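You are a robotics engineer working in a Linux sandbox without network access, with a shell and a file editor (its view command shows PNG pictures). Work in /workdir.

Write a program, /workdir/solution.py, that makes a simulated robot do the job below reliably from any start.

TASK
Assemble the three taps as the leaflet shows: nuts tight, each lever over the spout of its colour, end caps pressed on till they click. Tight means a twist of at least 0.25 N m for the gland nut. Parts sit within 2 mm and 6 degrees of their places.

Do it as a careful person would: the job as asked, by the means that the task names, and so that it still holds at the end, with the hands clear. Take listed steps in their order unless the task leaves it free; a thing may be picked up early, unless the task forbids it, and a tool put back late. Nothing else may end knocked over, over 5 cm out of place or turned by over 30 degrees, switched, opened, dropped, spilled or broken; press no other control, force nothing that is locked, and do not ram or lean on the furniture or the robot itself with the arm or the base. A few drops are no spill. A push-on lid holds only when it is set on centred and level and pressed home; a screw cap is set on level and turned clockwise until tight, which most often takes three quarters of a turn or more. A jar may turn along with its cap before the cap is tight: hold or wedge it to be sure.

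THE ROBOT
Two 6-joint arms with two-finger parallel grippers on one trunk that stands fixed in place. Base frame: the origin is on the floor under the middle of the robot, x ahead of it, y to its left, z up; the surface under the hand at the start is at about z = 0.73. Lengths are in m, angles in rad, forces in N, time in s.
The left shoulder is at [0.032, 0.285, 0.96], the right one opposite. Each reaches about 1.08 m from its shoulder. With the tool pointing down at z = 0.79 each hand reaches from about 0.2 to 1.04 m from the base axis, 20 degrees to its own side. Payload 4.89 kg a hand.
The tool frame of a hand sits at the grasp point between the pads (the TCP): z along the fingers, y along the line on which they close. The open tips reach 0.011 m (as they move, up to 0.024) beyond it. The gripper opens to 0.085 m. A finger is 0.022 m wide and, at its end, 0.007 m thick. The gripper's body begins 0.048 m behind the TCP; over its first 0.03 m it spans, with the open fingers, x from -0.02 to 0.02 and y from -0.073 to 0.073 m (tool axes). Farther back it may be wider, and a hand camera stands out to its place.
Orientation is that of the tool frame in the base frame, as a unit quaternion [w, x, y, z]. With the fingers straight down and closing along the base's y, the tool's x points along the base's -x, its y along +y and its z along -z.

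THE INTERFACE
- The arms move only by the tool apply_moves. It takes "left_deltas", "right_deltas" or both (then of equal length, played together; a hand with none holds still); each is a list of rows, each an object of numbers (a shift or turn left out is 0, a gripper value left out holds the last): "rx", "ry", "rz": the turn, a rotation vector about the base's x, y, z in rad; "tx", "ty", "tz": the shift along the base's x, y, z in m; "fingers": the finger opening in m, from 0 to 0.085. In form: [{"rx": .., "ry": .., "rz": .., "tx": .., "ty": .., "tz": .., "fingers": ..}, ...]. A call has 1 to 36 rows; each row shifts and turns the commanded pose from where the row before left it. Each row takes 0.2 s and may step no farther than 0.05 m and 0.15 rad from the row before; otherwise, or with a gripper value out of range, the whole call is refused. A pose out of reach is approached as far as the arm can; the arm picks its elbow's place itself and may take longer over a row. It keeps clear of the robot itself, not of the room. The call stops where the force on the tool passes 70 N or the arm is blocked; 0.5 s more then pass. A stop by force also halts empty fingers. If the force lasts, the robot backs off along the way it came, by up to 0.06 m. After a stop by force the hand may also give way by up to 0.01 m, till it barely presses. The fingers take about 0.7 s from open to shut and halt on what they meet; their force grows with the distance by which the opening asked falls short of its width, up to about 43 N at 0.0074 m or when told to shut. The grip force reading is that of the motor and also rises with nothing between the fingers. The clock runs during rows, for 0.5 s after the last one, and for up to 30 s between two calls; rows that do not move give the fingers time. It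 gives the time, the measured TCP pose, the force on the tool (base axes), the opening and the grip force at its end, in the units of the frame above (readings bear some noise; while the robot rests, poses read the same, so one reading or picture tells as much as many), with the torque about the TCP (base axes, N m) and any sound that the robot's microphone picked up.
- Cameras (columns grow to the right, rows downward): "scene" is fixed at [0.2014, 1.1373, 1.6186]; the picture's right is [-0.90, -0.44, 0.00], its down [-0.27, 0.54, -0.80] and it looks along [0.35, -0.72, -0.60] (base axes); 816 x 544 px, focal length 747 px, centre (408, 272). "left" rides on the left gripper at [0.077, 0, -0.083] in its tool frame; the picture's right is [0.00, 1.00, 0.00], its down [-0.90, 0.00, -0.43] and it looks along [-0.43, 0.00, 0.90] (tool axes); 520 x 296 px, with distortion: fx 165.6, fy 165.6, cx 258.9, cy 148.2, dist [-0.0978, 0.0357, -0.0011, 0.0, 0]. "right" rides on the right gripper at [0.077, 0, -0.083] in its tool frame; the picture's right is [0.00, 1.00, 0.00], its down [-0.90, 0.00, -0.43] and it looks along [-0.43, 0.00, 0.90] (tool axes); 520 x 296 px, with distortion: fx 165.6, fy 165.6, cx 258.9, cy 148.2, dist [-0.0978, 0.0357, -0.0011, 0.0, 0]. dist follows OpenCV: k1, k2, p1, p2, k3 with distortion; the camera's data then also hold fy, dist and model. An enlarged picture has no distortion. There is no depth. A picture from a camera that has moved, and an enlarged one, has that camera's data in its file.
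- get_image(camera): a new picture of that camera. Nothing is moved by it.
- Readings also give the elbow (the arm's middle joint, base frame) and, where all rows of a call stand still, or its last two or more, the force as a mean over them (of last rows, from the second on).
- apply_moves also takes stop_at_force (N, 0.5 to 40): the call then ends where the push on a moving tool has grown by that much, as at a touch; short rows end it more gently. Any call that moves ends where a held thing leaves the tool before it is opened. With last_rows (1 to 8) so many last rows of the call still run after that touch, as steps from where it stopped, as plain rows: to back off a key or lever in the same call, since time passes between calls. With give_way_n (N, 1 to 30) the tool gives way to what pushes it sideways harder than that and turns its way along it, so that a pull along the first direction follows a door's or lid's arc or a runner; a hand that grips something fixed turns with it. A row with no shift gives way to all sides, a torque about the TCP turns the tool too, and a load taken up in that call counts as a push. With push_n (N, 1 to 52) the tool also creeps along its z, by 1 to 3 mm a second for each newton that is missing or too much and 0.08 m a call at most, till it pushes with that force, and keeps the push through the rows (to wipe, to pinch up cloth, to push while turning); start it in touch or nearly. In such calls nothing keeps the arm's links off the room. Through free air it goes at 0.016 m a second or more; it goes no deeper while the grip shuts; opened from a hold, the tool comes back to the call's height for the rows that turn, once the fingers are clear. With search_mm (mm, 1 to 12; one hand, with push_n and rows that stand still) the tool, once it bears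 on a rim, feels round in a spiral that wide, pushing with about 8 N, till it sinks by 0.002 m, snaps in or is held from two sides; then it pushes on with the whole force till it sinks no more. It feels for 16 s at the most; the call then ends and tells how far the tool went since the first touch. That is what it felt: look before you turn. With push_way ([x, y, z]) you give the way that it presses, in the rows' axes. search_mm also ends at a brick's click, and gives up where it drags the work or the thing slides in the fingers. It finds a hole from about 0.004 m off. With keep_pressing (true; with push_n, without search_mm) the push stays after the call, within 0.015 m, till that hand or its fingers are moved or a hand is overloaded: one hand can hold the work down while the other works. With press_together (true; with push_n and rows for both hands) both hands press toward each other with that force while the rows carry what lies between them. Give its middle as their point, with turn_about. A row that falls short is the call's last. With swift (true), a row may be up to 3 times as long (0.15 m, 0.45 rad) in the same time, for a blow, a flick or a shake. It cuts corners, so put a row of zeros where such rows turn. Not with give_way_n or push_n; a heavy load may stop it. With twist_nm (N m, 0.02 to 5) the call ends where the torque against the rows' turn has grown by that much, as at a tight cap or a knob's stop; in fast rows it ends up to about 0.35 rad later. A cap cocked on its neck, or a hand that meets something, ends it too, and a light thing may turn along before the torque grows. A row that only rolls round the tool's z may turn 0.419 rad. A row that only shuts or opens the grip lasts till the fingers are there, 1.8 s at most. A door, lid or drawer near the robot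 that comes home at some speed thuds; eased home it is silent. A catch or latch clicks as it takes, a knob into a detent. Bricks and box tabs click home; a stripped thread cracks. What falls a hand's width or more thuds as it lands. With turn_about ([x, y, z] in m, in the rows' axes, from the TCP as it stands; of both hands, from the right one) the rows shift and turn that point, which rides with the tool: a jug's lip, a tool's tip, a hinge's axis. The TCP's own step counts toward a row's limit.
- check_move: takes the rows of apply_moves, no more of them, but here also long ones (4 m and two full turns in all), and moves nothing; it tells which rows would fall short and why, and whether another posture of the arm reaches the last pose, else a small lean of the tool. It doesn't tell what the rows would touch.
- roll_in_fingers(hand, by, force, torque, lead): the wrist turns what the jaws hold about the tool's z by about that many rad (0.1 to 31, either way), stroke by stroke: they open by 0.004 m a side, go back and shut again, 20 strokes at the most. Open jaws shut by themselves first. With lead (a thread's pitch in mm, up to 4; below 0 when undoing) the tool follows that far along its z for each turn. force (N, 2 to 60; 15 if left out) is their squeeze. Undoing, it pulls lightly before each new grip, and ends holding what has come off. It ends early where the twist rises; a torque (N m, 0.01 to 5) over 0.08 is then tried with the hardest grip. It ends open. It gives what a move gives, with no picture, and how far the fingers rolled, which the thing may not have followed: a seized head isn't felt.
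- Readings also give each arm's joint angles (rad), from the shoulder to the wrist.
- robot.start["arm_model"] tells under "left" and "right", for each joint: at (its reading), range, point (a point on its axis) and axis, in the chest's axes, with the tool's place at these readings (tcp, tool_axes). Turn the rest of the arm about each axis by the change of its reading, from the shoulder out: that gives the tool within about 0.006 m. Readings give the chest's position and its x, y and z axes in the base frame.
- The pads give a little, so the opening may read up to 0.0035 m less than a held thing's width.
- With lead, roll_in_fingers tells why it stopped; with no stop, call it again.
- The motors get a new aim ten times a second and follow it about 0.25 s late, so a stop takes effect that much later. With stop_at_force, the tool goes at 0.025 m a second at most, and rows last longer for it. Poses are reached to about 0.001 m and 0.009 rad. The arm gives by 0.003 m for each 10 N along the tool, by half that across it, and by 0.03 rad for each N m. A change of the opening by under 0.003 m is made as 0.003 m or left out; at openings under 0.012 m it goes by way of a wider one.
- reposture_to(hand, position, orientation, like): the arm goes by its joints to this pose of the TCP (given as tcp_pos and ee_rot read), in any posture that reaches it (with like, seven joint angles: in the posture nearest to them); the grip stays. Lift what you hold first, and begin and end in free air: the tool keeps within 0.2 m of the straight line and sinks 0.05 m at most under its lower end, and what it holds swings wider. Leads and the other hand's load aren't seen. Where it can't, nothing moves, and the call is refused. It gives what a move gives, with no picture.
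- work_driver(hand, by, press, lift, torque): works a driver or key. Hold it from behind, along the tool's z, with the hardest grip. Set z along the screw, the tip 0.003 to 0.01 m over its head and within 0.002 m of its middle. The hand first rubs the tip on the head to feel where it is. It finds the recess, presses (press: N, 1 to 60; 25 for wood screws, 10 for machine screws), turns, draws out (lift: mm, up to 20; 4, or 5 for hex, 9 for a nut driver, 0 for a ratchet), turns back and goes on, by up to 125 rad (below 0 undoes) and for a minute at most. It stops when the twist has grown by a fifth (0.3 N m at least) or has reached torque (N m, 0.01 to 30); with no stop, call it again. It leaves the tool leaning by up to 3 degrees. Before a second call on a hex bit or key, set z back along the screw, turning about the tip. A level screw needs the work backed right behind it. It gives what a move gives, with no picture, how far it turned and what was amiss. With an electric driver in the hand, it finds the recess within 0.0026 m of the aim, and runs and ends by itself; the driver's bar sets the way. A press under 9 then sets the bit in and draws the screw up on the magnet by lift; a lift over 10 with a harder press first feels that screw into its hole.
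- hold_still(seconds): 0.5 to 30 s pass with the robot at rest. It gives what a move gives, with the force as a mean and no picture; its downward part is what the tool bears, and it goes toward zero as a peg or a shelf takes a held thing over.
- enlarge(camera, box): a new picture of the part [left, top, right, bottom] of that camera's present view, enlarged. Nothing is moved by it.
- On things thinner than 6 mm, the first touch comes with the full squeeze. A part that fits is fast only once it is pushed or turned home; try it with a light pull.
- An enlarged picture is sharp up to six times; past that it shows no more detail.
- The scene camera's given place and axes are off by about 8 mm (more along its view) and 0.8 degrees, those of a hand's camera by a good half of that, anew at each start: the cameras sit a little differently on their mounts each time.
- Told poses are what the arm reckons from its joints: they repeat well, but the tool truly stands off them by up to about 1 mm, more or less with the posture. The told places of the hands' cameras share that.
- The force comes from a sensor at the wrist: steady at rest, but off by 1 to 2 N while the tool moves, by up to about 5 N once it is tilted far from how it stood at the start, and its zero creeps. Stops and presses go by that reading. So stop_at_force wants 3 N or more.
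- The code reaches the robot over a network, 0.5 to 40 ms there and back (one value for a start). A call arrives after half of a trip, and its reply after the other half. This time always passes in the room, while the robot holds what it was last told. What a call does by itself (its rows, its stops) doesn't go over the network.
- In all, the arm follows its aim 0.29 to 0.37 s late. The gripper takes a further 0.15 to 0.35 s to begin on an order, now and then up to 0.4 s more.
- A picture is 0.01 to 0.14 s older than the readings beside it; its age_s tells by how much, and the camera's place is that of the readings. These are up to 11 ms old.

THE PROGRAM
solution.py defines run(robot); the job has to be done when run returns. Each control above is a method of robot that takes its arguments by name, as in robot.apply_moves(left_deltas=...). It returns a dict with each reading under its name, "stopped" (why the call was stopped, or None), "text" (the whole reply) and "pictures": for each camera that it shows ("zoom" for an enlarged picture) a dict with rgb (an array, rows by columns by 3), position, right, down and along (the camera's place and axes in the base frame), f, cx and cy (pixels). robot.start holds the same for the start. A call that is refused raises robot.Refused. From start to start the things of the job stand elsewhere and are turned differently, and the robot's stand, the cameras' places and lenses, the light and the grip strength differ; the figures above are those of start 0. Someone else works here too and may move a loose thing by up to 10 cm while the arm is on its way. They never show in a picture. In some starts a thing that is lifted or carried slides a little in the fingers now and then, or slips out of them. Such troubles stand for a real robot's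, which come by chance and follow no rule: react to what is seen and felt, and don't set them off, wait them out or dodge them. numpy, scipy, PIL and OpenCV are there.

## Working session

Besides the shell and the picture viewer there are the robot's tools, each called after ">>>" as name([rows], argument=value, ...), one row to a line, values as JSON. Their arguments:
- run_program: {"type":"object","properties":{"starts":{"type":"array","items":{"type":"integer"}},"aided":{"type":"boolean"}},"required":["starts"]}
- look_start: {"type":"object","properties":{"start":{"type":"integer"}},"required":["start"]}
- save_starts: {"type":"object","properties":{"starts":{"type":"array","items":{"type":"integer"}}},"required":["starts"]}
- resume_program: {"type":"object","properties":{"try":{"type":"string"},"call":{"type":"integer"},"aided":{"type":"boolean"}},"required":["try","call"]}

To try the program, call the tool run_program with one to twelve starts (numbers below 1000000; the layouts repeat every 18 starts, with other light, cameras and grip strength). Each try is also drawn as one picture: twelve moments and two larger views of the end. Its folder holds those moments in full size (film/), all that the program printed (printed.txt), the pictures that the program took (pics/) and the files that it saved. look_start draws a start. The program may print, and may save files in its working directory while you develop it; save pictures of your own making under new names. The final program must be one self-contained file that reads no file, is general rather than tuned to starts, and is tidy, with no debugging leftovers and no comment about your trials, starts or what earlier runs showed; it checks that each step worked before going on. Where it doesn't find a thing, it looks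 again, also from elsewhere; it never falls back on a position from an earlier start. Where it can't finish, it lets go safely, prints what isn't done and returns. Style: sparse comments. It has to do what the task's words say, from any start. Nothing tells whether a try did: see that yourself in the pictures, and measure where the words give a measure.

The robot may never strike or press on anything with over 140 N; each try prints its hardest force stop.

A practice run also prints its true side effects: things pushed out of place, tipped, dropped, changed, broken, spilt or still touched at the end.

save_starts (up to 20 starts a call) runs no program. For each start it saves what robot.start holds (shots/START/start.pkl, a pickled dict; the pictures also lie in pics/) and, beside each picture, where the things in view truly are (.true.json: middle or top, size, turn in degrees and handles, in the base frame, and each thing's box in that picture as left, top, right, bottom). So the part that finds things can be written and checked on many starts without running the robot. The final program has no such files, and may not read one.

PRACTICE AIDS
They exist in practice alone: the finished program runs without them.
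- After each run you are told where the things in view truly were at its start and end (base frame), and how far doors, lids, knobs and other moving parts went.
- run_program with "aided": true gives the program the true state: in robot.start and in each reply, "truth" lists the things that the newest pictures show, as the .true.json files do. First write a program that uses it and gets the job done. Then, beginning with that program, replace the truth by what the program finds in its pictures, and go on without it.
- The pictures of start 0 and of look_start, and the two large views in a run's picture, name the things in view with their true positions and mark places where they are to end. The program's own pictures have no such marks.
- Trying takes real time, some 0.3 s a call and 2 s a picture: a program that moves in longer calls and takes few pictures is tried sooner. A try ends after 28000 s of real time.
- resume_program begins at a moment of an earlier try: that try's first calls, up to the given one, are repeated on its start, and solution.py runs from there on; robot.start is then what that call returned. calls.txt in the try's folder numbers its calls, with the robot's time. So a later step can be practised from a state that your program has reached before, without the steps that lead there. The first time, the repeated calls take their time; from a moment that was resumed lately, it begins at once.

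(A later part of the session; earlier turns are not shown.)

```bash
cd /workdir && cat src/30_shapes.py src/35_parts.py
```

```text
# ---------------------------------------------------------------- the things' shapes (given in mm)

class Shape:
    """Edges to look for, and the solids that can hide them.

    tubes: (inner radius, outer radius, z0, z1); blocks: (x0, x1, y0, y1, z0, z1);
    lines: polylines; walls: (radius, z0, z1), whose outline depends on the view.
    """

    def __init__(self, tubes=(), blocks=(), lines=(), walls=()):
        self.tubes = np.array(tubes, float).reshape(-1, 4) * MM
        self.blocks = np.array(blocks, float).reshape(-1, 3, 2) * MM
        self.walls = np.array(walls, float).reshape(-1, 3) * MM
        self.points, self.ways = np.zeros((2, 0, 3))
        for line in lines:
            for a, b in itertools.pairwise(np.array(line, float)):
                length = np.linalg.norm(b - a)
                count = max(1, round(length))
                shares = (np.arange(count)[:, None] + 0.5) / count
                self.points = np.r_[self.points, (a + shares * (b - a)) * MM]
                self.ways = np.r_[self.ways, [(b - a) / length] * count]
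        self.least = max(20, len(self.points) // 4)

    def under(self, other, z):
        """This shape with another one standing on it, its foot at height z."""
        both = Shape()
        both.tubes = np.r_[self.tubes, other.tubes + [0, 0, z, z]]
        both.blocks = np.r_[self.blocks, other.blocks + z * UP[:, None]]
        both.walls = np.r_[self.walls, other.walls + [0, z, z]]
        both.points, both.ways = np.r_[self.points, other.points + z * UP], np.r_[self.ways, other.ways]
        both.least = other.least
        return both

    def hides(self, points, eye):
        """Whether the solids lie between each point and the eye, all in the shape's axes."""
        rays = eye - points
        rays /= np.linalg.norm(rays, axis=1)[:, None]
        hidden = np.zeros(len(points), bool)
        skin = 0.25 * MM
        with np.errstate(divide="ignore", invalid="ignore"):
            for block in self.blocks:
                ends = np.sort((block + [skin, -skin] - points[..., None]) / rays[..., None], 2)
                hidden |= np.maximum(ends[..., 0].max(1), 0) < ends[..., 1].min(1)
            flat = (rays[:, :2] ** 2).sum(1)
            nearest = -(points[:, :2] * rays[:, :2]).sum(1) / flat
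            for inner, outer, z0, z1 in self.tubes:
                ends = np.sort((np.array([z0 + skin, z1 - skin]) - points[:, 2:]) / rays[:, 2:], 1)
                ends[:, 0] = np.maximum(ends[:, 0], 0)
                ranges = np.c_[ends, np.clip(nearest, ends[:, 0], ends[:, 1])]
                radii = np.linalg.norm(points[:, None, :2] + ranges[..., None] * rays[:, None, :2], axis=2)
                hidden |= (ends[:, 0] < ends[:, 1]) & (radii.min(1) < outer - skin) & (radii.max(1) > inner + skin)
        return hidden

    def edges(self, T, eye):
        eye = carry(inverse(T), eye)
        points, ways = [self.points], [self.ways]
        for radius, z0, z1 in self.walls:
            if math.hypot(*eye[:2]) > 1.5 * radius:
                heights = np.arange(z0 + MM / 2, z1, MM)[:, None]
                for side in (-1, 1):
                    angle = heading(eye) + side * math.acos(radius / math.hypot(*eye[:2]))
                    points.append(radius * along(angle) + heights * UP)
                    ways.append(np.tile(UP, (len(heights), 1)))
        points, ways = np.vstack(points), np.vstack(ways)
        seen = ~self.hides(points, eye)
        return carry(T, points[seen]), ways[seen] @ T[:3, :3].T


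def arc(radius, z, first=0.0, last=360.0, centre=(0, 0)):
    angles = np.radians(np.linspace(first, last, 2 + round(abs(last - first) * DEG * radius)))
    return np.c_[centre[0] + radius * np.cos(angles), centre[1] + radius * np.sin(angles), np.full_like(angles, z)]


def rectangle(x0, x1, y0, y1, z):
    return [(x0, y0, z), (x1, y0, z), (x1, y1, z), (x0, y1, z), (x0, y0, z)]


def lever_outline(z):
    half = np.r_[[(0, 13.4, z)], arc(6.1, z, 90, 0, (7.3, 7.3)), arc(2.8, z, 0, -90, (10.6, -10.7)),
                 [(7.5, -13.5, z)], arc(5.5, z, 0, -90, (2, -46.6)), [(0, -52.1, z)]]
    return [half, half * [-1, 1, 1]]


SIGNS = (-1, 1)
SPINDLE = ([arc(7.9, 50), arc(7.1, 51.3), rectangle(-3.8, 3.8, -3.8, 3.8, 64.9), arc(2, 72.7)]
           + [[(3.8 * a, 3.8 * b, 51.3), (3.8 * a, 3.8 * b, 64.9)] for a in SIGNS for b in SIGNS])
LUGS = ([[(12 * a, -2.3, z), (15.6 * a, -2.3, z), (15.6 * a, 2.3, z), (12 * a, 2.3, z)]
         for a in SIGNS for z in (21.5, 25.7)]
        + [[(15.6 * a, 2.3 * b, 21.5), (15.6 * a, 2.3 * b, 25.7)] for a in SIGNS for b in SIGNS])
RING_EDGES = [arc(14.5, 0.4), arc(14.5, 7.3), arc(9.6, 7.8), arc(8.7, 6.7), arc(8.7, 0.8)]

# Each part has its origin in the middle of its foot; the lever's is under its socket, with the handle along -y.
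CARTRIDGE = Shape(tubes=[(0, 11.8, 0, 26.2), (0, 7.9, 26, 50.5), (0, 2.8, 64.5, 72.4)],
                  blocks=[(-3.8, 3.8, -3.8, 3.8, 50, 64.9), (-15.6, 15.6, -2.3, 2.3, 21.5, 25.7)],
                  lines=[arc(11.8, 0), arc(11.8, 26.2), arc(7.9, 26.3)] + SPINDLE + LUGS,
                  walls=[(11.8, 0, 26), (7.9, 26.5, 50), (2.8, 65, 71)])
RING = Shape(tubes=[(8.9, 14.5, 0, 7.6)], walls=[(14.5, 0.5, 7)], lines=RING_EDGES)
NUT = Shape(tubes=[(8.9, 21.2, 16.5, 20), (17, 21.4, 0, 17)], walls=[(21.7, 0.5, 17)],
            lines=[arc(21.1, 19.8), arc(8.9, 19.8), arc(21.6, 0.4), arc(17, 0)])
COLLAR = Shape(tubes=[(8.6, 19, 0, 8), (8.6, 14.9, 7, 11)], walls=[(19, 0.5, 7.5)],
               lines=[arc(8.6, 11), arc(14.9, 11), arc(19, 7.9), arc(19, 0), arc(8.8, 0)])
LEVER = Shape(blocks=[(-13.4, 13.4, -10.7, 7.3, 0, 13.3), (-11.4, 11.4, -13, 11.4, 0, 13.3),
                      (-7.5, 7.5, -46.6, 13.4, 0, 13.3), (-5.5, 5.5, -51, 0, 0, 13.3)],
              lines=lever_outline(0.3) + lever_outline(13.3))
CAP = Shape(tubes=[(0, 9.6, 0, 9.2), (0, 8, 9, 10.8)], walls=[(9.7, 0.5, 9)],
            lines=[arc(8, 10.8), arc(9.6, 9.2), arc(9.7, 0.3), arc(4.1, 0)])
# A housing's origin is in the middle of its rim, with the slots along x and the spout along -y.
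HOUSING = Shape(tubes=[(13.75, 16.5, -13, 0), (12.6, 19, -60, -13)],
                lines=[arc(r, 0, a + 16, a + 164) for r in (16.5, 13.75) for a in (0, 180)])
# The bar's origin is that of its middle housing; its blocks are the plate, pipe, brackets, housings and spouts.
BAR = Shape(blocks=[(-165, 165, -76, 44, -88, -79), (-172, 172, -14, 14, -88, -50)]
            + [(x - 8, x + 8, -22, 22, -88, -42) for x in (-140, 140)]
            + [(x - 19, x + 19, -19, 19, -88, -13) for x in (-95, 0, 95)]
            + [(x - 10, x + 10, -70, 0, -70, -28) for x in (-95, 0, 95)])
PLATE = BAR.blocks[0]


def oval_ring(width):
    """The ring, squeezed to this width along y."""
    return Shape(tubes=[(8.9, 13, 0, 7.6)], lines=[edge * [1, width / 0.029, 1] for edge in RING_EDGES])


# ---------------------------------------------------------------- the parts

TABLE, MAT_TOP, PLATE_TOP, RIM_TOP = 0.730, 0.7375, 0.7463, 0.8253
PITCH = 0.095
FLIP = turn([math.pi, 0, 0])
ON_SIDE = turn([0, math.pi / 2, 0])


def leanings(*angles):
    return [np.eye(3)] + [turn(angle * DEG * along(k * 45 * DEG)) for angle in angles for k in range(8)]


def headings(axes, count, span=2 * math.pi):
    return [spin(k * span / count) @ axes for k in range(count)]


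class Kind:
    """A sort of part, measured in mm.

    width and waist: where the pads hold it; seat: its foot's height over the rim once it is fitted;
    usual: the agreement of a good fit; face: points that show its colour;
    rests and upsets: the common ways for it to lie, and those after a fall.
    """

    def __init__(self, name, shape, width, waist, seat, usual, face, rests=None, upsets=None):
        self.name, self.shape, self.usual, self.keyed = name, shape, usual, rests is not None
        self.width, self.waist, self.seat, self.face = width * MM, np.array(waist) * MM, seat * MM, np.array(face) * MM
        self.rests = leanings(25) if rests is None else rests
        self.upsets = [FLIP] + headings(ON_SIDE, 16) if upsets is None else upsets
        self.height = shape.points[:, 2].max()
        self.middle = (shape.points.min(0) + shape.points.max(0)) / 2
        self.size = np.linalg.norm(shape.points - self.middle, axis=1).max()

    def hold(self, T):
        """The width between the pads and the point midway between them, for a pose T in the tool's axes."""
        if self.shape is LEVER and abs(T[1, 1]) > 0.7:
            return 0.0655, np.array([0, -0.01935, self.waist.mean()])
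        return self.width, self.waist.mean() * UP


KINDS = CARTRIDGES, RINGS, NUTS, COLLARS, LEVERS, CAPS = (
    Kind("cartridge", CARTRIDGE, 15.8, (28.5, 50), -27.3, 0.52, [(0, 0, z) for z in range(44, 64, 3)],
         headings(np.eye(3), 4, math.pi) + headings(turn([0, 92 * DEG, 0]) @ spin(60 * DEG), 48), []),
    Kind("sealing ring", RING, 28.5, (0, 7.5), 0, 0.74, arc(12, 7.6), upsets=headings(ON_SIDE, 8, math.pi)),
    Kind("gland nut", NUT, 43, (1, 19), -7, 0.8, arc(15, 19.8)),
    Kind("collar", COLLAR, 38, (0, 8), 12.5, 0.7, arc(11.7, 11)),
    Kind("lever", LEVER, 27, (0, 13), 24.7, 0.78, [(x, y, 4) for x in (-5.5, 0, 5.5) for y in range(-45, 10, 5)],
         headings(np.eye(3), 48), headings(ON_SIDE, 48)),
    Kind("end cap", CAP, 19.4, (0, 9), 38.5, 0.9, arc(4, 10.8)))
STACKS = list(itertools.accumulate(KINDS, lambda stack, kind: stack.under(kind.shape, kind.seat), initial=HOUSING))


class Part:
    """A loose part as the views show it."""

    def __init__(self, kind, T, views):
        self.kind, self.T = kind, T
        self.score = agreement(kind.shape, T, views) / kind.usual
        face = colours(views, carry(T, kind.face))
        around = colours(views, self.middle + arc(kind.size / MM + 6, 0) * MM)
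        self.tint = tint(np.median(face, 0))
        self.shade = np.median(face.max(1)) / np.median(around.max(1))
        self.mottle = np.percentile(np.abs(tint(face) - self.tint).sum(1), 60)
        self.warmth = max(np.percentile(warmth(face), [20, 80]), key=abs)

    @property
    def middle(self):
        return carry(self.T, self.kind.middle)

    @property
    def tilt(self):
        return between(self.T[:3, 2], UP)

    @property
    def colour(self):
        return "orange" if self.warmth > 0.19 else "blue" if self.warmth < -0.12 else "white"

    def looks_right(self):
        red, green, blue = self.tint
        brass, greenish = brassy(self.tint), green - max(red, blue) > 0.06
        if self.kind is LEVERS:
            return self.mottle < 0.15 and not greenish
        if self.kind in (CARTRIDGES, NUTS):
            return brass
        return not brass and not greenish and (self.kind is not RINGS or self.shade < 0.8)

    def core(self):
        ends = [[0, 0, 0.007], [0, -0.045, 0.007]] if self.kind is LEVERS else [[0, 0, 0], [0, 0, self.kind.height]]
        return carry(self.T, np.linspace(*ends, 8))

    def shown_by(self, views):
        core = self.core()
        return [view for view in views if view.shows(view.pixel(core), 45).all() and unhidden(core, view.eye, view.hiders).all()]

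    def overlaps(self, other):
        gaps = np.linalg.norm(self.core()[:, None, :2] - other.core()[:, :2], axis=2)
        return gaps.min() < 0.35 * (self.kind.width + other.kind.width)


def colours(views, points):
    return np.vstack([view.sample(view.pixel(points)[None])[0] for view in views]) + 2


def tint(colour):
    """The shares of red, green and blue."""
    return colour / colour.sum(-1, keepdims=True)


def warmth(colour):
    return tint(colour) @ [1, 0, -1]


def brassy(colour):
    return (warmth(colour) > 0.1) & (tint(colour) @ [0, 1, -1] > 0.06)


# ---------------------------------------------------------------- searching from above

STEP = 1.4 * MM


def stencil(shape, T):
    """The shape's edges from above, in layers: the height and the kernel of each."""
    points, ways = shape.edges(T, 0.35 * UP)
    flat = np.linalg.norm(ways[:, :2], axis=1) > 0.7
    points, ways = points[flat], ways[flat]
    weights = doubled(ways[:, 1::-1] * [1, -1] / np.linalg.norm(ways[:, :2], axis=1)[:, None]) / len(points)
    layer = (points[:, 2].max() - points[:, 2]) // (0.016 if np.ptp(points[:, 2]) > 0.04 else 1)
    half = math.ceil(np.abs(points[:, :2]).max() / STEP) + 1
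    layers = []
    for inside in (layer == k for k in set(layer)):
        kernel = np.zeros((2 * half + 1,) * 2, np.complex64)
        np.add.at(kernel, tuple(np.rint(points[inside, 1::-1].T / STEP).astype(int) + half), weights[inside])
        layers.append((points[inside, 2].mean(), np.dstack([kernel.real, -kernel.imag])))
    return T, layers


@functools.cache
def stencils(kind, upset):
    poses = [pose(-axes @ kind.middle * [1, 1, 0] - (kind.shape.points @ axes[2]).min() * UP, axes)
             for axes in kind.rests + kind.upsets * upset]
    return [stencil(kind.shape, T) for T in poses]


class Plan:
    """A view redrawn as if from straight above."""

    def __init__(self, view):
        self.view, self.fields = view, {}
        corners = view.on_level(view.size * np.array([[0, 0], [1, 0], [0, 1], [1, 1]]), MAT_TOP)[:, :2]
        middle = view.on_level(view.size / 2, MAT_TOP)[:2]
        corners = np.clip(corners, middle - 0.3, middle + 0.3)
        self.grid = np.dstack(np.meshgrid(*(np.arange(a, b, STEP) for a, b in zip(corners.min(0), corners.max(0)))))

    def image(self, z):
        uv = self.view.pixel(np.dstack([self.grid, np.full(self.grid.shape[:2], z)]))
        return self.view.sample(uv), self.view.shows(uv)

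    def field(self, z):
        level = round(z / 0.004)
        if level not in self.fields:
            image, valid = self.image(level * 0.004)
            field = edge_field(image, valid) * valid
            self.fields[level] = np.dstack([field.real, field.imag])
        return self.fields[level]

    def green(self):
        """The points that the mat covers."""
        image, valid = self.image(MAT_TOP)
        red, green, blue = tint(cv2.blur(image, (3, 3)) + 4).transpose(2, 0, 1)
        mask = (valid & (green - np.maximum(red, blue) > 0.045)).astype(np.uint8)
        mask = cv2.morphologyEx(mask, cv2.MORPH_OPEN, np.ones((13, 13)))
        _, labels, stats, _ = cv2.connectedComponentsWithStats(mask)
        return self.grid[(mask > 0) & (stats[labels, cv2.CC_STAT_AREA] > 0.15 * mask.sum())]

    def spindles(self, floor, allowed):
        """Poses of standing cartridges, one under each small patch of brass."""
        image, valid = self.image(floor + 0.054)
        mask = (valid & brassy(cv2.blur(image, (3, 3)) + 2)).astype(np.uint8)
        _, _, stats, middles = cv2.connectedComponentsWithStats(mask)
        areas = stats[:, cv2.CC_STAT_AREA] * (STEP / MM) ** 2
        cells = [(round(v), round(u)) for u, v in middles[(areas > 80) & (areas < 900)]]
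        return [pose([*self.grid[cell], floor]) for cell in cells if allowed[cell]]

    def peaks(self, patterns, floor, count, allowed=True):
        """The likeliest poses of a shape that lies on the floor as one of the stencils shows it."""
        best, which = np.full(self.grid.shape[:2], -1, np.float32), np.zeros(self.grid.shape[:2], int)
        for index, (_, layers) in enumerate(patterns):
            heat = 0
            for height, kernel in layers:
                padded = cv2.copyMakeBorder(self.field(floor + height), *[len(kernel) // 2] * 4, cv2.BORDER_CONSTANT)
                heat = heat + cv2.matchTemplate(padded, kernel, cv2.TM_CCORR)
            which[heat > best] = index
            best = np.maximum(best, heat)
        found, best = [], best * allowed
        while len(found) < count and best.max() > 0.17:
            at = np.unravel_index(best.argmax(), best.shape)
            found.append(shifted(patterns[which[at]][0], np.r_[self.grid[at], floor]))
            cv2.circle(best, (int(at[1]), int(at[0])), round(0.016 / STEP), -1, -1)
        return found


class Mat:
    """The mat's rectangle, whose x axis runs across it away from the robot, and the bar on it."""

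    def __init__(self, points):
        self.bar = None
        self.fit(points)

    def fit(self, points):
        centre, _, angle = cv2.minAreaRect(points.astype(np.float32))
        self.T = pose([*centre, MAT_TOP], spin(wrapped(angle * DEG, math.pi / 2)))
        self.half = np.abs((points - centre) @ self.T[:2, :2]).max(0)

    def local(self, points):
        return (points[..., :2] - self.T[:2, 3]) @ self.T[:2, :2]

    def beyond(self, points):
        """How far the points lie outside the mat."""
        return (np.abs(self.local(points)) - self.half).max(-1)

    def floor(self, points):
        level = np.where(self.beyond(points) < 0.002, MAT_TOP, TABLE)
        if self.bar is not None:
            local = (points[..., :2] - self.bar[:2, 3]) @ self.bar[:2, :2]
            level = np.where(((local > PLATE[:2, 0]) & (local < PLATE[:2, 1])).all(-1), PLATE_TOP, level)
        return level

    def rests(self, kind, T):
        """The poses like T in which a part can lie there: level, or sloping off an edge."""
        middle = carry(T, kind.middle)
        if abs(T[2, 2]) > 0.5:
            T = turned(T, aligning(T[:3, 2], UP * np.sign(T[2, 2])), middle)
        low = carry(T, kind.shape.points)[:, 2].min()
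        poses = [shifted(T, (self.floor(middle) - low) * UP)]
        local = self.local(middle)
        for axis in (0, 1):
            if -0.008 < abs(local[axis]) - self.half[axis] < kind.size + 0.004 and not (kind is CARTRIDGES and T[2, 2] > 0.5):
                hinge = np.cross(UP, self.T[:3, axis] * np.sign(local[axis]))
                for slope in (9, 16, 23, 30):
                    sloping = turned(T, turn(hinge * slope * DEG), middle)
                    poses.append(shifted(sloping, (TABLE - carry(sloping, kind.shape.points)[:, 2].min()) * UP))
        return poses


def turnings(kind, T, fallen):
    """The pose, and those that look much like it from above."""
    middle = carry(T, kind.middle)
    if kind is CARTRIDGES:
        return [T @ pose(axes=axes) for axes in headings(np.eye(3), 12, math.pi)]
    if fallen and kind not in (RINGS, LEVERS) or abs(T[2, 2]) < 0.5:
        return [T, turned(T, turn(math.pi * T[:3, 1]), middle)]
    return [T]


def spot(view, bench):
    """The parts still needed that the view may show; those that fell may also lie on the bar's plate."""
    plan, parts = Plan(view), []
    for kind in filter(bench.needed, KINDS):
        fallen = kind in bench.fallen
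        for floor in [MAT_TOP - 0.002] + [PLATE_TOP] * fallen:
            allowed = bench.vacant(plan.grid, floor, kind.height, view.eye)
            peaks = plan.peaks(stencils(kind, fallen), floor, 8, allowed) if allowed.any() else []
            for peak in peaks + (plan.spindles(floor, allowed) if kind is CARTRIDGES else []):
                if Part(kind, peak, [view]).looks_right():
                    guesses = [rest for T in turnings(kind, peak, fallen) for rest in bench.mat.rests(kind, T)]
                    play = [0.01, 0.01, 0.002, 0.02, 0.02, 0.1] if peak[2, 2] > 0.5 else [0.004] * 3 + [0.05] * 3
                    parts.append(Part(kind, locate(kind.shape, guesses, [view], 5 * MM, play, 2)[0], [view]))
    return [part for part in parts if part.score > 0.6 and part.looks_right()]


def cross_checked(part, views):
    """Many edges pass for a small part on its side, so that counts by what all the views of it agree on."""
    views = part.shown_by(views)
    if views:
        T, _ = locate(part.kind.shape, [part.T], views, 3 * MM, [0.003] * 3 + [0.05] * 3)
        part = Part(part.kind, T, views)
    part.score *= 0.85 if len(views) > 1 else 0.7
    return part


def measure(part, views, bench):
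    """The part as these close views show it, or None if they do not."""
    kind = part.kind
    guesses = [rest for T in turnings(kind, part.T, kind in bench.fallen) for rest in bench.mat.rests(kind, T)]
    if kind is not CARTRIDGES:
        guesses += [turned(guesses[0], axes, part.middle) for axes in leanings(15)[1:]]
    T, _ = locate(kind.shape, guesses + [part.T], views, 0.014, [0.02, 0.02, 0.003, 0.15, 0.15, 0.2], 6)
    if abs(T[2, 2]) > math.cos(4 * DEG):
        level = turned(T, aligning(T[:3, 2], UP * np.sign(T[2, 2])), carry(T, kind.middle))
        T = refine(kind.shape, level, views, [0.02, 0.02, 0.003, 1e-4, 1e-4, 0.2], level)
    seen = Part(kind, T, views)
    agreed = min(agreement(kind.shape, T, [view]) for view in views) > 0.45 * kind.usual
    return seen if agreed and seen.score > 0.58 and seen.looks_right() else None


def centred(kind, T):
    """A part's pose in the tool's axes, once the pads have drawn it square between them."""
    waist = carry(T, kind.hold(T)[1])
    T = turned(T, aligning(T[:3, 2], T[:3, 2] * [1, 0, 1]), waist)
    if kind is LEVERS:
        across = T[:3, np.abs(T[1, :2]).argmax()]
        T = turned(T, aligning(across, across * [0, 1, 0]), waist)
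    elif not kind.keyed:
        T = pose(T[:3, 3], frame(np.array([0.0, 1.0, 0.0]), T[:3, 2]))
    return shifted(T, [0, -waist[1], 0])


def measure_held(kind, held, opening, view):
    """The held part's pose in the tool's axes and its agreement; it may have slid or swung since."""
    shape, tool = oval_ring(opening) if kind is RINGS else kind.shape, view.tool
    play = [0.01, 0.01, 0.0008, 0.02, 0.02, 0.05]
    T, score = locate(shape, [tool @ held], [view], 0.008, play)
    waist = carry(held, kind.hold(held)[1])
    others = [tool @ shifted(turned(held, turn([0, swing * DEG, 0]), waist), slip * MM * UP)
              for swing in (0, 5, -5, 10, -10, 17, -17, 26, -26) for slip in (0, 2.5, -2.5, 5, 8)]
    other, other_score = locate(shape, others[1:], [view], 0.012, play, 6)
    if other_score > score + 0.04:
        T, score = other, other_score
    return inverse(tool) @ T, score


def rough_mat(picture):
    """The mat as the scene camera shows it."""
    plan = Plan(View(picture, np.zeros(6)))
    plan.grid = np.dstack(np.meshgrid(np.arange(0.3, 1.25, STEP), np.arange(-0.95, 0.95, STEP)))
    return Mat(plan.green())
```

```bash
cd /workdir && cat src/40_arm.py src/50_bench.py
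```

```text
# ---------------------------------------------------------------- one arm with its camera

class Arm:
    def __init__(self, robot, readings, side):
        self.robot, self.readings, self.side = robot, readings, side
        model = robot.start["arm_model"][side]
        chest = pose(readings["chest position"], np.array(readings["chest axes"]).T)
        self.used = [i for i, axis in enumerate(model["axis"]) if any(axis)]
        self.zero = np.array(model["at"])[self.used]
        self.limits = np.array(model["range"])[self.used] + [0.08, -0.08]
        self.limits[2, 0] += 0.15
        self.hinges = carry(chest, model["point"])[self.used]
        self.hinge_axes = np.array(model["axis"])[self.used] @ chest[:3, :3].T
        self.zero_tool = chest @ pose(model["tcp"], Rotation.from_matrix(np.array(model["tool_axes"]).T).as_matrix())
        self.base = self.hinges[0]
        picture = robot.start["pictures"][side]
        self.lens = picture
        self.camera = inverse(self.tool) @ camera_pose(picture)
        self.mount = np.zeros(6)
        self.sounds = []
        self.load = None
        self.calibrated = False

    def reading(self, name):
        return np.array(self.readings[f"{self.side}_{name}"])

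    @property
    def tool(self):
        w, x, y, z = self.reading("ee_rot")
        return pose(self.reading("tcp_pos"), Rotation.from_quat([x, y, z, w]).as_matrix())

    @property
    def opening(self):
        return float(self.reading("opening"))

    @property
    def joints(self):
        return self.reading("joint angles")[self.used]

    def forward(self, joints):
        """The tool's pose at these joint angles, and its Jacobian."""
        T, hinges, axes = np.eye(4), [], []
        for hinge, axis, angle in zip(self.hinges, self.hinge_axes, joints - self.zero):
            hinges.append(carry(T, hinge))
            axes.append(T[:3, :3] @ axis)
            T = T @ turned(np.eye(4), turn(axis * angle), hinge)
        T = T @ self.zero_tool
        return T, np.c_[np.cross(axes, T[:3, 3] - np.array(hinges)), axes].T

    def solve(self, goal):
        """The joint angles for this pose, or None where it is out of easy reach."""
        joints = self.zero.copy()
        joints[0] += self.hinge_axes[0, 2] * (heading(goal[:3, 3] - self.base)
                                              - heading(self.zero_tool[:3, 3] - self.base))
        joints[5] += turn_vector(inverse(self.forward(joints)[0]) @ goal)[2] * self.roll_sign
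        for _ in range(25):
            T, jacobian = self.forward(joints)
            error = np.r_[goal[:3, 3] - T[:3, 3], turn_vector(goal[:3, :3] @ T[:3, :3].T)]
            if np.abs(error).max() < 1e-4:
                joints[5] = wrapped(joints[5])
                inside = ((joints > self.limits[:, 0]) & (joints < self.limits[:, 1])).all()
                return joints if inside and 0.4 < joints[4] < 2.75 else None
            step = np.linalg.solve(jacobian.T @ jacobian + 1e-5 * np.eye(6), jacobian.T @ error)
            joints += step / max(1, np.abs(step).max() / 0.5)
            joints[2] = max(joints[2], 0.1)
        return None

    @property
    def roll_sign(self):
        return np.sign(self.hinge_axes[5] @ self.zero_tool[:3, 2])

    def reaches(self, *goals):
        return all(self.solve(goal) is not None for goal in goals)

    def within_reach(self, T):
        """The pose, drawn toward the arm's base until the arm gets there."""
        inward = along(heading(self.base - T[:3, 3]))
        nearer = (shifted(T, back * inward) for back in np.r_[0:0.04:0.004, 0.04:0.4:0.015])
        return next((T for T in nearer if self.reaches(T)), T)

    def outward(self, point):
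        return heading(point - self.base)

    def askew(self, tool):
        """How far the hand is turned from facing away from the arm's base."""
        return abs(wrapped(facing_of(tool) - self.outward(tool[:3, 3])))

    def call(self, control, **arguments):
        reply = getattr(self.robot, control)(**arguments)
        self.readings.update(reply)
        self.sounds += re.findall(r"^heard: (.*)", reply["text"], re.MULTILINE)
        return reply

    def rows(self, rows, **options):
        """Plays the rows; tells why they were stopped, if they were."""
        for first in range(0, len(rows), 36):
            stopped = self.call("apply_moves", **{f"{self.side}_deltas": rows[first:first + 36]}, **options)["stopped"]
            if stopped:
                return stopped
        return None

    def course(self, goals, stride):
        """For each goal, the poses on a straight line to it, turning the way that the wrist allows."""
        legs, T, joints = [], self.tool, self.joints
        for goal in goals:
            ahead = self.solve(goal)
            way = goal[:3, 3] - T[:3, 3]
            relative = T[:3, :3].T @ goal[:3, :3]
            swing = aligning(UP, relative[:, 2])
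            roll = turn_vector(swing.T @ relative)[2]
            if ahead is not None:
                by_joint = (ahead[5] - joints[5]) * self.roll_sign
                roll += 2 * math.pi * round((by_joint - roll) / (2 * math.pi))
                joints = ahead
            swing = turn_vector(swing)
            count = math.ceil(max(np.linalg.norm(way) / stride, math.hypot(roll, *swing) / 0.14, 1))
            legs.append([pose(T[:3, 3] + way * share, T[:3, :3] @ turn(swing * share) @ spin(roll * share))
                         for share in np.arange(count + 1) / count])
            T = goal
        return legs

    def go(self, *goals, stride=0.04, fingers=None, **options):
        """Moves through the goals, with a short halt at each."""
        legs = [[row(b[:3, 3] - a[:3, 3], turn_vector(b @ inverse(a))) for a, b in itertools.pairwise(leg)] + [row()]
                for leg in self.course(goals, stride)]
        if fingers is not None:
            legs[len(legs) // 2][0]["fingers"] = fingers
        return self.rows(sum(legs, []) + [row()] * (stride > 0.01), **options)

    def touch(self, way, force=5.0):
        """Feels its way that far; tells whether something stopped it."""
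        return bool(self.go(shifted(self.tool, way), stride=0.003, stop_at_force=force))

    def push(self, force, **options):
        self.rows([row()] * 5, push_n=force, push_way=[0, 0, -1], **options)

    def settle(self, goal, point):
        """Goes to the goal and trims what is left of the error at `point`, given in the tool's axes."""
        self.go(goal)
        for _ in range(3):
            error = carry(goal, point) - carry(self.tool, point)
            if np.linalg.norm(error[:2]) < 0.35 * MM:
                break
            self.rows([row(error + 2 * MM * UP), row(-2 * MM * UP)])

    def grip(self, opening):
        self.rows([{"fingers": float(np.clip(opening, 0, 0.085))}])
        return self.opening

    def holds(self):
        return bool(self.load) and self.grips() and -0.005 < self.opening - self.load.width < 0.003

    def grips(self):
        return self.opening > 0.003 and self.reading("gripper_force") > 2

    def box(self, tool, points):
        """The part of the camera's picture that holds these points, were the tool there."""
        x, y, z = carry(inverse(tool @ self.camera @ pose(self.mount[:3], turn(self.mount[3:]))), points).T
        x, y = x / np.maximum(z, 1e-3), y / np.maximum(z, 1e-3)
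        k1, k2 = self.lens["dist"][:2]
        squared = np.minimum(x * x + y * y, 3)
        bend = self.lens["f"] * (1 + k1 * squared + k2 * squared ** 2)
        u, v = self.lens["cx"] + bend * x, self.lens["cy"] + bend * y
        return np.array([u.min(), v.min(), u.max(), v.max()])

    def sees(self, tool, point, radius):
        """Whether the point and its surroundings lie in the clear part of the picture, were the tool there."""
        camera = tool @ self.camera
        ray = point - camera[:3, 3]
        box = self.box(tool, point + radius * np.r_[camera[:3, :2].T, -camera[:3, :2].T])
        height, width = self.lens["rgb"].shape[:2]
        framed = box[0] > 0.15 * width and box[1] > 0 and box[2] < 0.85 * width and box[3] < 0.68 * height
        return framed and between(ray, -UP) < 55 * DEG

    def look(self, point, radius):
        """An enlarged picture of what lies within `radius` of the point."""
        camera = self.tool @ self.camera
        box = self.box(self.tool, point + radius * np.r_[camera[:3, :2].T, -camera[:3, :2].T])
        size = np.array(self.lens["rgb"].shape[1::-1])
        half = np.minimum(size / 2, size * max((box[2:] - box[:2]) / size / 2))
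        middle = np.clip((box[:2] + box[2:]) / 2, half, size - half)
        box = np.rint(np.r_[middle - half, middle + half]).astype(int).tolist()
        view = View(self.robot.enlarge(camera=self.side, box=box)["pictures"]["zoom"], self.mount, self.camera)
        view.hiders += self.hiders(view.tool)
        return view

    def hiders(self, tool):
        held = [(self.load.kind.shape, tool @ self.load.T)] if self.load else []
        return [(fingers(self.opening), tool)] + held

    def bulk(self, opening):
        """Boxes round the hand and what it holds."""
        if not self.load:
            return hand(opening)
        points = carry(self.load.T, self.load.kind.shape.points)
        return np.r_[hand(opening), [np.c_[points.min(0), points.max(0)]]]

    def eye(self, tool):
        return (tool @ self.camera)[:3, 3]


def tip_reach(opening):
    """How far the fingertips reach beyond the TCP."""
    return np.interp(opening / MM, [0, 18, 30, 44, 60, 85], [24, 24.2, 23.5, 21.6, 18.6, 11]) * MM


def fingers(opening):
    inner, tip = opening / MM / 2 + 0.5, tip_reach(opening) / MM
    return Shape(blocks=[(-12, 12, *sorted((side * inner, side * (inner + 14))), tip - 70, tip + 0.5) for side in SIGNS])


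def hand(opening):
    """Boxes, in the tool's axes, that hold the fingers, the gripper, its camera and the wrist."""
    half = opening / MM / 2
    tiers = [(11, half + 8, 24), (12, half + 15, 6), (14, half + 24, -12), (20, 73, -35), (48, 48, -75), (68, 68, -170)]
    boxes = [(-x, x, -y, y, -320, z) for x, y, z in tiers] + [(0, 100, -25, 25, -135, -62)]
    return np.reshape(boxes, (-1, 3, 2)) * MM


def row(shift=(0, 0, 0), rotation=(0, 0, 0)):
    return dict(zip(("tx", "ty", "tz", "rx", "ry", "rz"), map(float, (*shift, *rotation))))



# ---------------------------------------------------------------- what is known of the bench

def sheet(xs, ys, z):
    return np.array([(x, y, z) for x in xs for y in ys])


BAR_TOPS = np.vstack([sheet(*(np.linspace(*span, 2 + int(np.ptp(span) / 0.01)) for span in block[:2]), block[2, 1])
                      for block in BAR.blocks])
BAND = sheet((-0.003, 0, 0.003), (-0.031, -0.034, -0.037), -0.040)
LEAFLET_WIDTH, LEAFLET_GAP, LEAFLET_SLOPE = 0.44, 0.026, 63 * DEG


class Room:
    """The free space among the things on the bench."""

    def __init__(self, bench, but=None):
        self.mat = bench.mat
        clouds = [bench.leaflet()] + [carry(p.T, p.kind.shape.points[::3]) for p in bench.parts if p is not but]
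        if bench.taps:
            clouds.append(carry(bench.bar, BAR_TOPS))
            clouds += [carry(tap, STACKS[stage].points[::3]) for tap, stage in zip(bench.taps, bench.stages)]
        self.cloud = np.vstack(clouds)

    def around(self, tool, boxes):
        """The least distance from the boxes to any thing."""
        points = carry(inverse(tool), self.cloud)
        points = points[np.abs(points[:, :2]).max(1) < 0.16, None]
        gaps = np.maximum(np.maximum(boxes[..., 0] - points, points - boxes[..., 1]), 0)
        return math.sqrt((gaps ** 2).sum(2).min(initial=0.06 ** 2))

    def under(self, tool, boxes):
        """The least height of the boxes over the mat or the table."""
        corners = carry(tool, [corner for box in boxes for corner in itertools.product(*box)])
        return (corners[:, 2] - self.mat.floor(corners)).min()

    def clearance(self, tool, boxes):
        return min(self.around(tool, boxes), self.under(tool, boxes))


class Bench:
    def __init__(self, mat):
        self.mat, self.parts, self.fallen, self.doubted = mat, [], set(), []
        self.leaflet_span = (-0.7, 0.7)
        self.taps, self.stages, self.colours = [], [0, 0, 0], []

    @property
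    def bar(self):
        return self.mat.bar

    def set_taps(self, places):
        axes = spin(heading(places[2] - places[0]))
        self.taps = [pose(place, axes) for place in places]
        self.mat.bar = pose(np.mean(places, 0), axes)

    def leaflet(self):
        rise = np.array([math.cos(LEAFLET_SLOPE), 0, math.sin(LEAFLET_SLOPE)])
        foot = sheet([self.mat.half[0] + LEAFLET_GAP], np.arange(*self.leaflet_span, 0.015), TABLE - MAT_TOP)
        return carry(self.mat.T, np.vstack([foot + length * rise for length in np.arange(0, 0.33, 0.015)]))

    def survey_floor(self, views):
        """Measures the mat, and where the leaflet's foot runs behind it."""
        plans = [Plan(view) for view in views]
        self.mat.fit(np.vstack([plan.green() for plan in plans]))
        bins = np.arange(-0.8, 0.8, 0.01)
        edge = np.zeros(len(bins) + 1)
        for plan in plans:
            local = self.mat.local(plan.grid)
            strip = np.abs(local[..., 0] - self.mat.half[0] - 0.055) < 0.038
            strength = cv2.blur(plan.field(TABLE)[..., 0], (1, 9))
            np.maximum.at(edge, np.digitize(local[strip][:, 1], bins), strength[strip])
        width = round(LEAFLET_WIDTH / 0.01)
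        first = bins[np.convolve(edge[1:], np.ones(width), "valid").argmax()]
        self.leaflet_span = (first - 0.01, first + LEAFLET_WIDTH + 0.02)

    def hides(self, point, eye):
        return not unhidden(point[None], eye, [(BAR, self.bar)])[0]

    def vacant(self, grid, floor, height, eye):
        """Where on the grid a loose part could lie on this floor, with its top in sight."""
        x, y = np.moveaxis(self.mat.local(grid), -1, 0)
        behind = (x > self.mat.half[0] + LEAFLET_GAP + 0.01) & (y > self.leaflet_span[0]) & (y < self.leaflet_span[1])
        free = ~behind & (np.abs(self.mat.floor(grid) - floor) < 0.007)
        for tap in self.taps:
            free &= np.linalg.norm(grid - tap[:2, 3], axis=2) > 0.025
        tops = np.c_[grid[free], np.full(free.sum(), floor + height)]
        free[free] = unhidden(tops, eye, [(BAR, self.bar)])
        return free

    def note_parts(self, views):
        """Replaces the parts in the views' field by those that the views show now."""
        found = [cross_checked(part, views) if part.kind.upsets and abs(part.T[2, 2]) < 0.5 else part
                 for view in views for part in spot(view, self)]
        for part in found:
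            part.score -= 0.15 * sum(other.kind is part.kind and other.overlaps(part) for other in self.doubted)
            if part.kind is CARTRIDGES and part.tilt < 45 * DEG and part.score > 0.8:
                part.score += 0.15  # seen aslant, a standing one also passes for a lying one
        candidates = [part for part in found if part.score > 0.55] + [part for part in self.parts if not part.shown_by(views)]
        self.parts = []
        for part in sorted(candidates, key=lambda part: -part.score):
            if not any(part.overlaps(other) for other in self.parts):
                self.parts.append(part)

    def needed(self, kind):
        return sum(stage <= KINDS.index(kind) for stage in self.stages)

    def loose(self, kind, colour=None):
        """The parts of this kind, as many as are still needed, that were seen best."""
        parts = [part for part in self.parts if part.kind is kind and colour in (None, part.colour)]
        return sorted(parts, key=lambda part: -part.score)[:1 if colour else self.needed(kind)]

    def find_bar(self, views):
        """Looks for three taps in a row; the coloured bands tell on which side the spouts are."""
        sightings = {stage: [] for stage in self.stages}
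        for stage, seen in sightings.items():
            stack = STACKS[stage]
            patterns = [stencil(stack, pose(axes=axes)) for axes in headings(np.eye(3), 24 if stage > 4 else 8)]
            for view in views:
                for peak in Plan(view).peaks(patterns, RIM_TOP, 4):
                    T, score = locate(stack, [peak], [view], 4 * MM, [0.01, 0.01, 0.001, 0.001, 0.001, 0.1])
                    if score > 0.3:
                        seen.append((T[:3, 3], score))
        rows = []
        for (a, a_score), (c, c_score) in itertools.product(*(sightings[stage] for stage in self.stages[::2])):
            if abs(apart(a, c) - 2 * PITCH) < 0.015 and (not self.taps or (c - a) @ self.bar[:3, 0] > 0):
                rows += [(a_score + b_score + c_score, np.array([a, b, c]))
                         for b, b_score in sightings[self.stages[1]] if apart(b, (a + c) / 2) < 0.012]
        if not rows:
            return False
        best, places = max(rows, key=lambda row: row[0])
        if not self.colours:
            rows = [(self.bands(places, views), score, places) for score, places in rows if score > best - 0.3]
            bands, _, places = max(rows, key=lambda row: np.ptp(row[0]) + row[1])
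            if np.diff(np.sort(bands)).min() < 0.08:
                return False
            self.colours = [("blue", "white", "orange")[rank] for rank in bands.argsort().argsort()]
        self.set_taps(places)
        return True

    def bands(self, places, views):
        """How warm in colour the band on each spout is."""
        axes, values = spin(heading(places[2] - places[0])), []
        for place in places:
            tap = pose(place, axes)
            points, seen = carry(tap, BAND), []
            for view in views:
                if (view.shows(view.pixel(points)) & unhidden(points, view.eye, [(HOUSING, tap)])).all():
                    seen.append(np.median(warmth(colours([view], points))))
            values.append(np.median(seen or [0]))
        return np.array(values)


# ---------------------------------------------------------------- grasps and places

Grasp = namedtuple("Grasp", "tool opening pitch cost")


class Load(namedtuple("Load", "kind T")):
    @property
    def width(self):
        return self.kind.hold(self.T)[0]


def pad_cover(kind, T, tool):
    """How long a stretch of the part's waist lies between the pads."""
    held = inverse(tool) @ T
    width, waist = kind.hold(held)
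    x, _, z = carry(held, waist * [1, 1, 0] + np.arange(*kind.waist, 0.25 * MM)[:, None] * UP).T
    return 0.25 * MM * np.sum((np.abs(x) < 0.0105) & (z < tip_reach(width)))


def grasp_pose(part, axes, pitch, offset, mat):
    """The tool as deep over the part's waist as the floor and the part's shoulder allow."""
    kind = part.kind
    width, waist = kind.hold(axes.T @ part.T[:3, :3])
    half = np.ptp(kind.waist) / 2
    cos, sin = abs(math.cos(pitch)), abs(math.sin(pitch))
    depth = (half - 1.7 * MM) * cos + 0.008 * sin
    if kind is CARTRIDGES:
        depth = min(depth, (half - 0.011 * sin) / max(cos, 0.1))
    tips = pose(carry(part.T, waist) + axes @ [offset, 0, depth], axes)
    if pitch or part.tilt < 3 * DEG:
        ys = np.array([0, 0.007, 0.014]) + width / 2
        corners = carry(tips, sheet(np.linspace(-0.011, 0.011, 9), np.r_[ys, -ys], 0))
        lack = (mat.floor(corners) + 1.3 * MM - corners[:, 2]).max()
        tips = tips @ pose(max(lack, 0) / axes[2, 2] * UP)
    return tips @ pose(-tip_reach(width) * UP)


def grasps(arm, part, bench, square=False):
    """Ways for the arm to take the part, the best first; `square` ones come along the part's axis."""
    kind, axis = part.kind, part.T[:3, 2]
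    if kind is LEVERS:
        closings = [side * way for way in part.T[:3, :2 - square].T for side in SIGNS]
    elif abs(axis[2]) > math.cos(3 * DEG):
        closings = [np.cross(axis, along(angle)) for angle in np.radians(np.arange(0, 360, 15))]
    else:
        closings = [side * np.cross(axis, UP) for side in SIGNS]
    pitches = [0] if square else np.radians(np.arange(-180, 180, 9))
    room, options = Room(bench, part), []
    for closing, pitch in itertools.product(closings, pitches):
        axes = frame(closing, -axis) @ turn([0, pitch, 0])
        if between(axes[:, 2], -UP) > 56 * DEG:
            continue
        for offset in (0, -0.005, 0.005, -0.0075, 0.0075) if pitch or bench.mat.beyond(part.middle) > -0.015 else (0,):
            tool = grasp_pose(part, axes, pitch, offset, bench.mat)
            cover = pad_cover(kind, part.T, tool)
            if cover > 3.2 * MM:
                cost = abs(pitch) + 0.1 * arm.askew(tool) + 20 * abs(offset) + 150 * max(0, 5.5 * MM - cover)
                options.append((cost, tool, pitch))
    ranked = []
    for cost, tool, pitch in options:
        width, _ = kind.hold(inverse(tool) @ part.T)
        for play in (0.013, 0.007):
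            boxes = hand(width + play)
            gap = room.around(tool, boxes)
            if gap > 0.001 and room.under(tool, boxes[3:]) > 0.008:
                cost += 50 * max(0, 0.008 - gap) + 50 * (0.013 - play) + 0.5 * bench.hides(part.middle, arm.eye(tool))
                ranked.append(Grasp(tool, width + play, pitch, cost + 0.2 * (width > kind.width)))
                break
    for grasp in sorted(ranked, key=lambda grasp: grasp.cost):
        if arm.reaches(grasp.tool, above(grasp, part)):
            yield grasp


def above(grasp, part):
    """The pose on the way in at which the fingertips are still clear of the part."""
    nearest = carry(inverse(grasp.tool) @ part.T, part.kind.shape.points)[:, 2].min()
    return grasp.tool @ pose((nearest - 0.024 - 0.022) * UP)


def entry(kind):
    """The height over the rim from which the part's foot is lowered by feel."""
    return 0.005 if kind is CARTRIDGES else 0.050


def home(kind):
    """The height over the rim under which the part's foot has arrived, but for screwing or pressing."""
    return kind.seat + {NUTS: 0.008, CAPS: 0.004}.get(kind, 0.0028)


def fittings(arm, load, tap):
    """Poses of the tool that hold the part at the entry to the tap, the handiest first."""
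    count = {LEVERS: 1, CARTRIDGES: 2}.get(load.kind, 12)
    tools = [tap @ pose(entry(load.kind) * UP, axes) @ inverse(load.T) for axes in headings(np.eye(3), count)]
    return filter(arm.reaches, sorted(tools, key=arm.askew))


def free_spots(bench, worker, kind, near, but=None):
    """Places on the mat with room round them that the worker gets at with ease, the best first."""
    mat, cloud = bench.mat, Room(bench, but).cloud
    spots = carry(mat.T, sheet(*(np.arange(0.05 - half, half - 0.045, 0.02) for half in mat.half), 0))
    room = KDTree(cloud[:, :2]).query(spots[:, :2])[0] - kind.size
    distance = np.linalg.norm((spots - worker.base)[:, :2], axis=1)
    cost = np.linalg.norm((spots - near)[:, :2], axis=1) + 6 * np.maximum(0.08 - room, 0) + np.maximum(distance - 0.72, 0)
    usable = (room > 0.025) & (distance > 0.42) & (distance < 0.84)
    return spots[usable][cost[usable].argsort()]


def placings(arm, load, spot, bench, worker, upright):
    """Poses of the tool that set the part down there: upright, or on its side with its top toward the worker."""
    kind, room = load.kind, Room(bench)
    outward = worker.outward(spot)
    if upright:
        turns = [frame(along(arm.outward(spot) + angle * DEG), UP)
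                 for angle in (90, -90, 60, 120, -60, -120, 30, 150, -30, -150, 0, 180)]
    else:
        turns = [frame(side * along(outward + angle + math.pi / 2), -along(outward + angle))
                 for angle in (0, 0.5, -0.5) for side in SIGNS]
    tools = []
    for axes in turns:
        axes = axes @ frame(load.T[1, :3], UP).T
        T = pose(spot - axes @ kind.middle * [1, 1, 0] - (kind.shape.points @ axes[2]).min() * UP, axes)
        tools.append(T @ inverse(load.T))
    boxes = hand(load.width + 0.013)
    for tool in sorted(tools, key=arm.askew):
        fits = room.around(tool, boxes) > 0.01 and room.under(tool, boxes[3:]) > 0.008
        if fits and between(tool[:3, 2], -UP) < 60 * DEG and arm.reaches(tool, shifted(tool, 0.03 * UP)):
            yield tool
```

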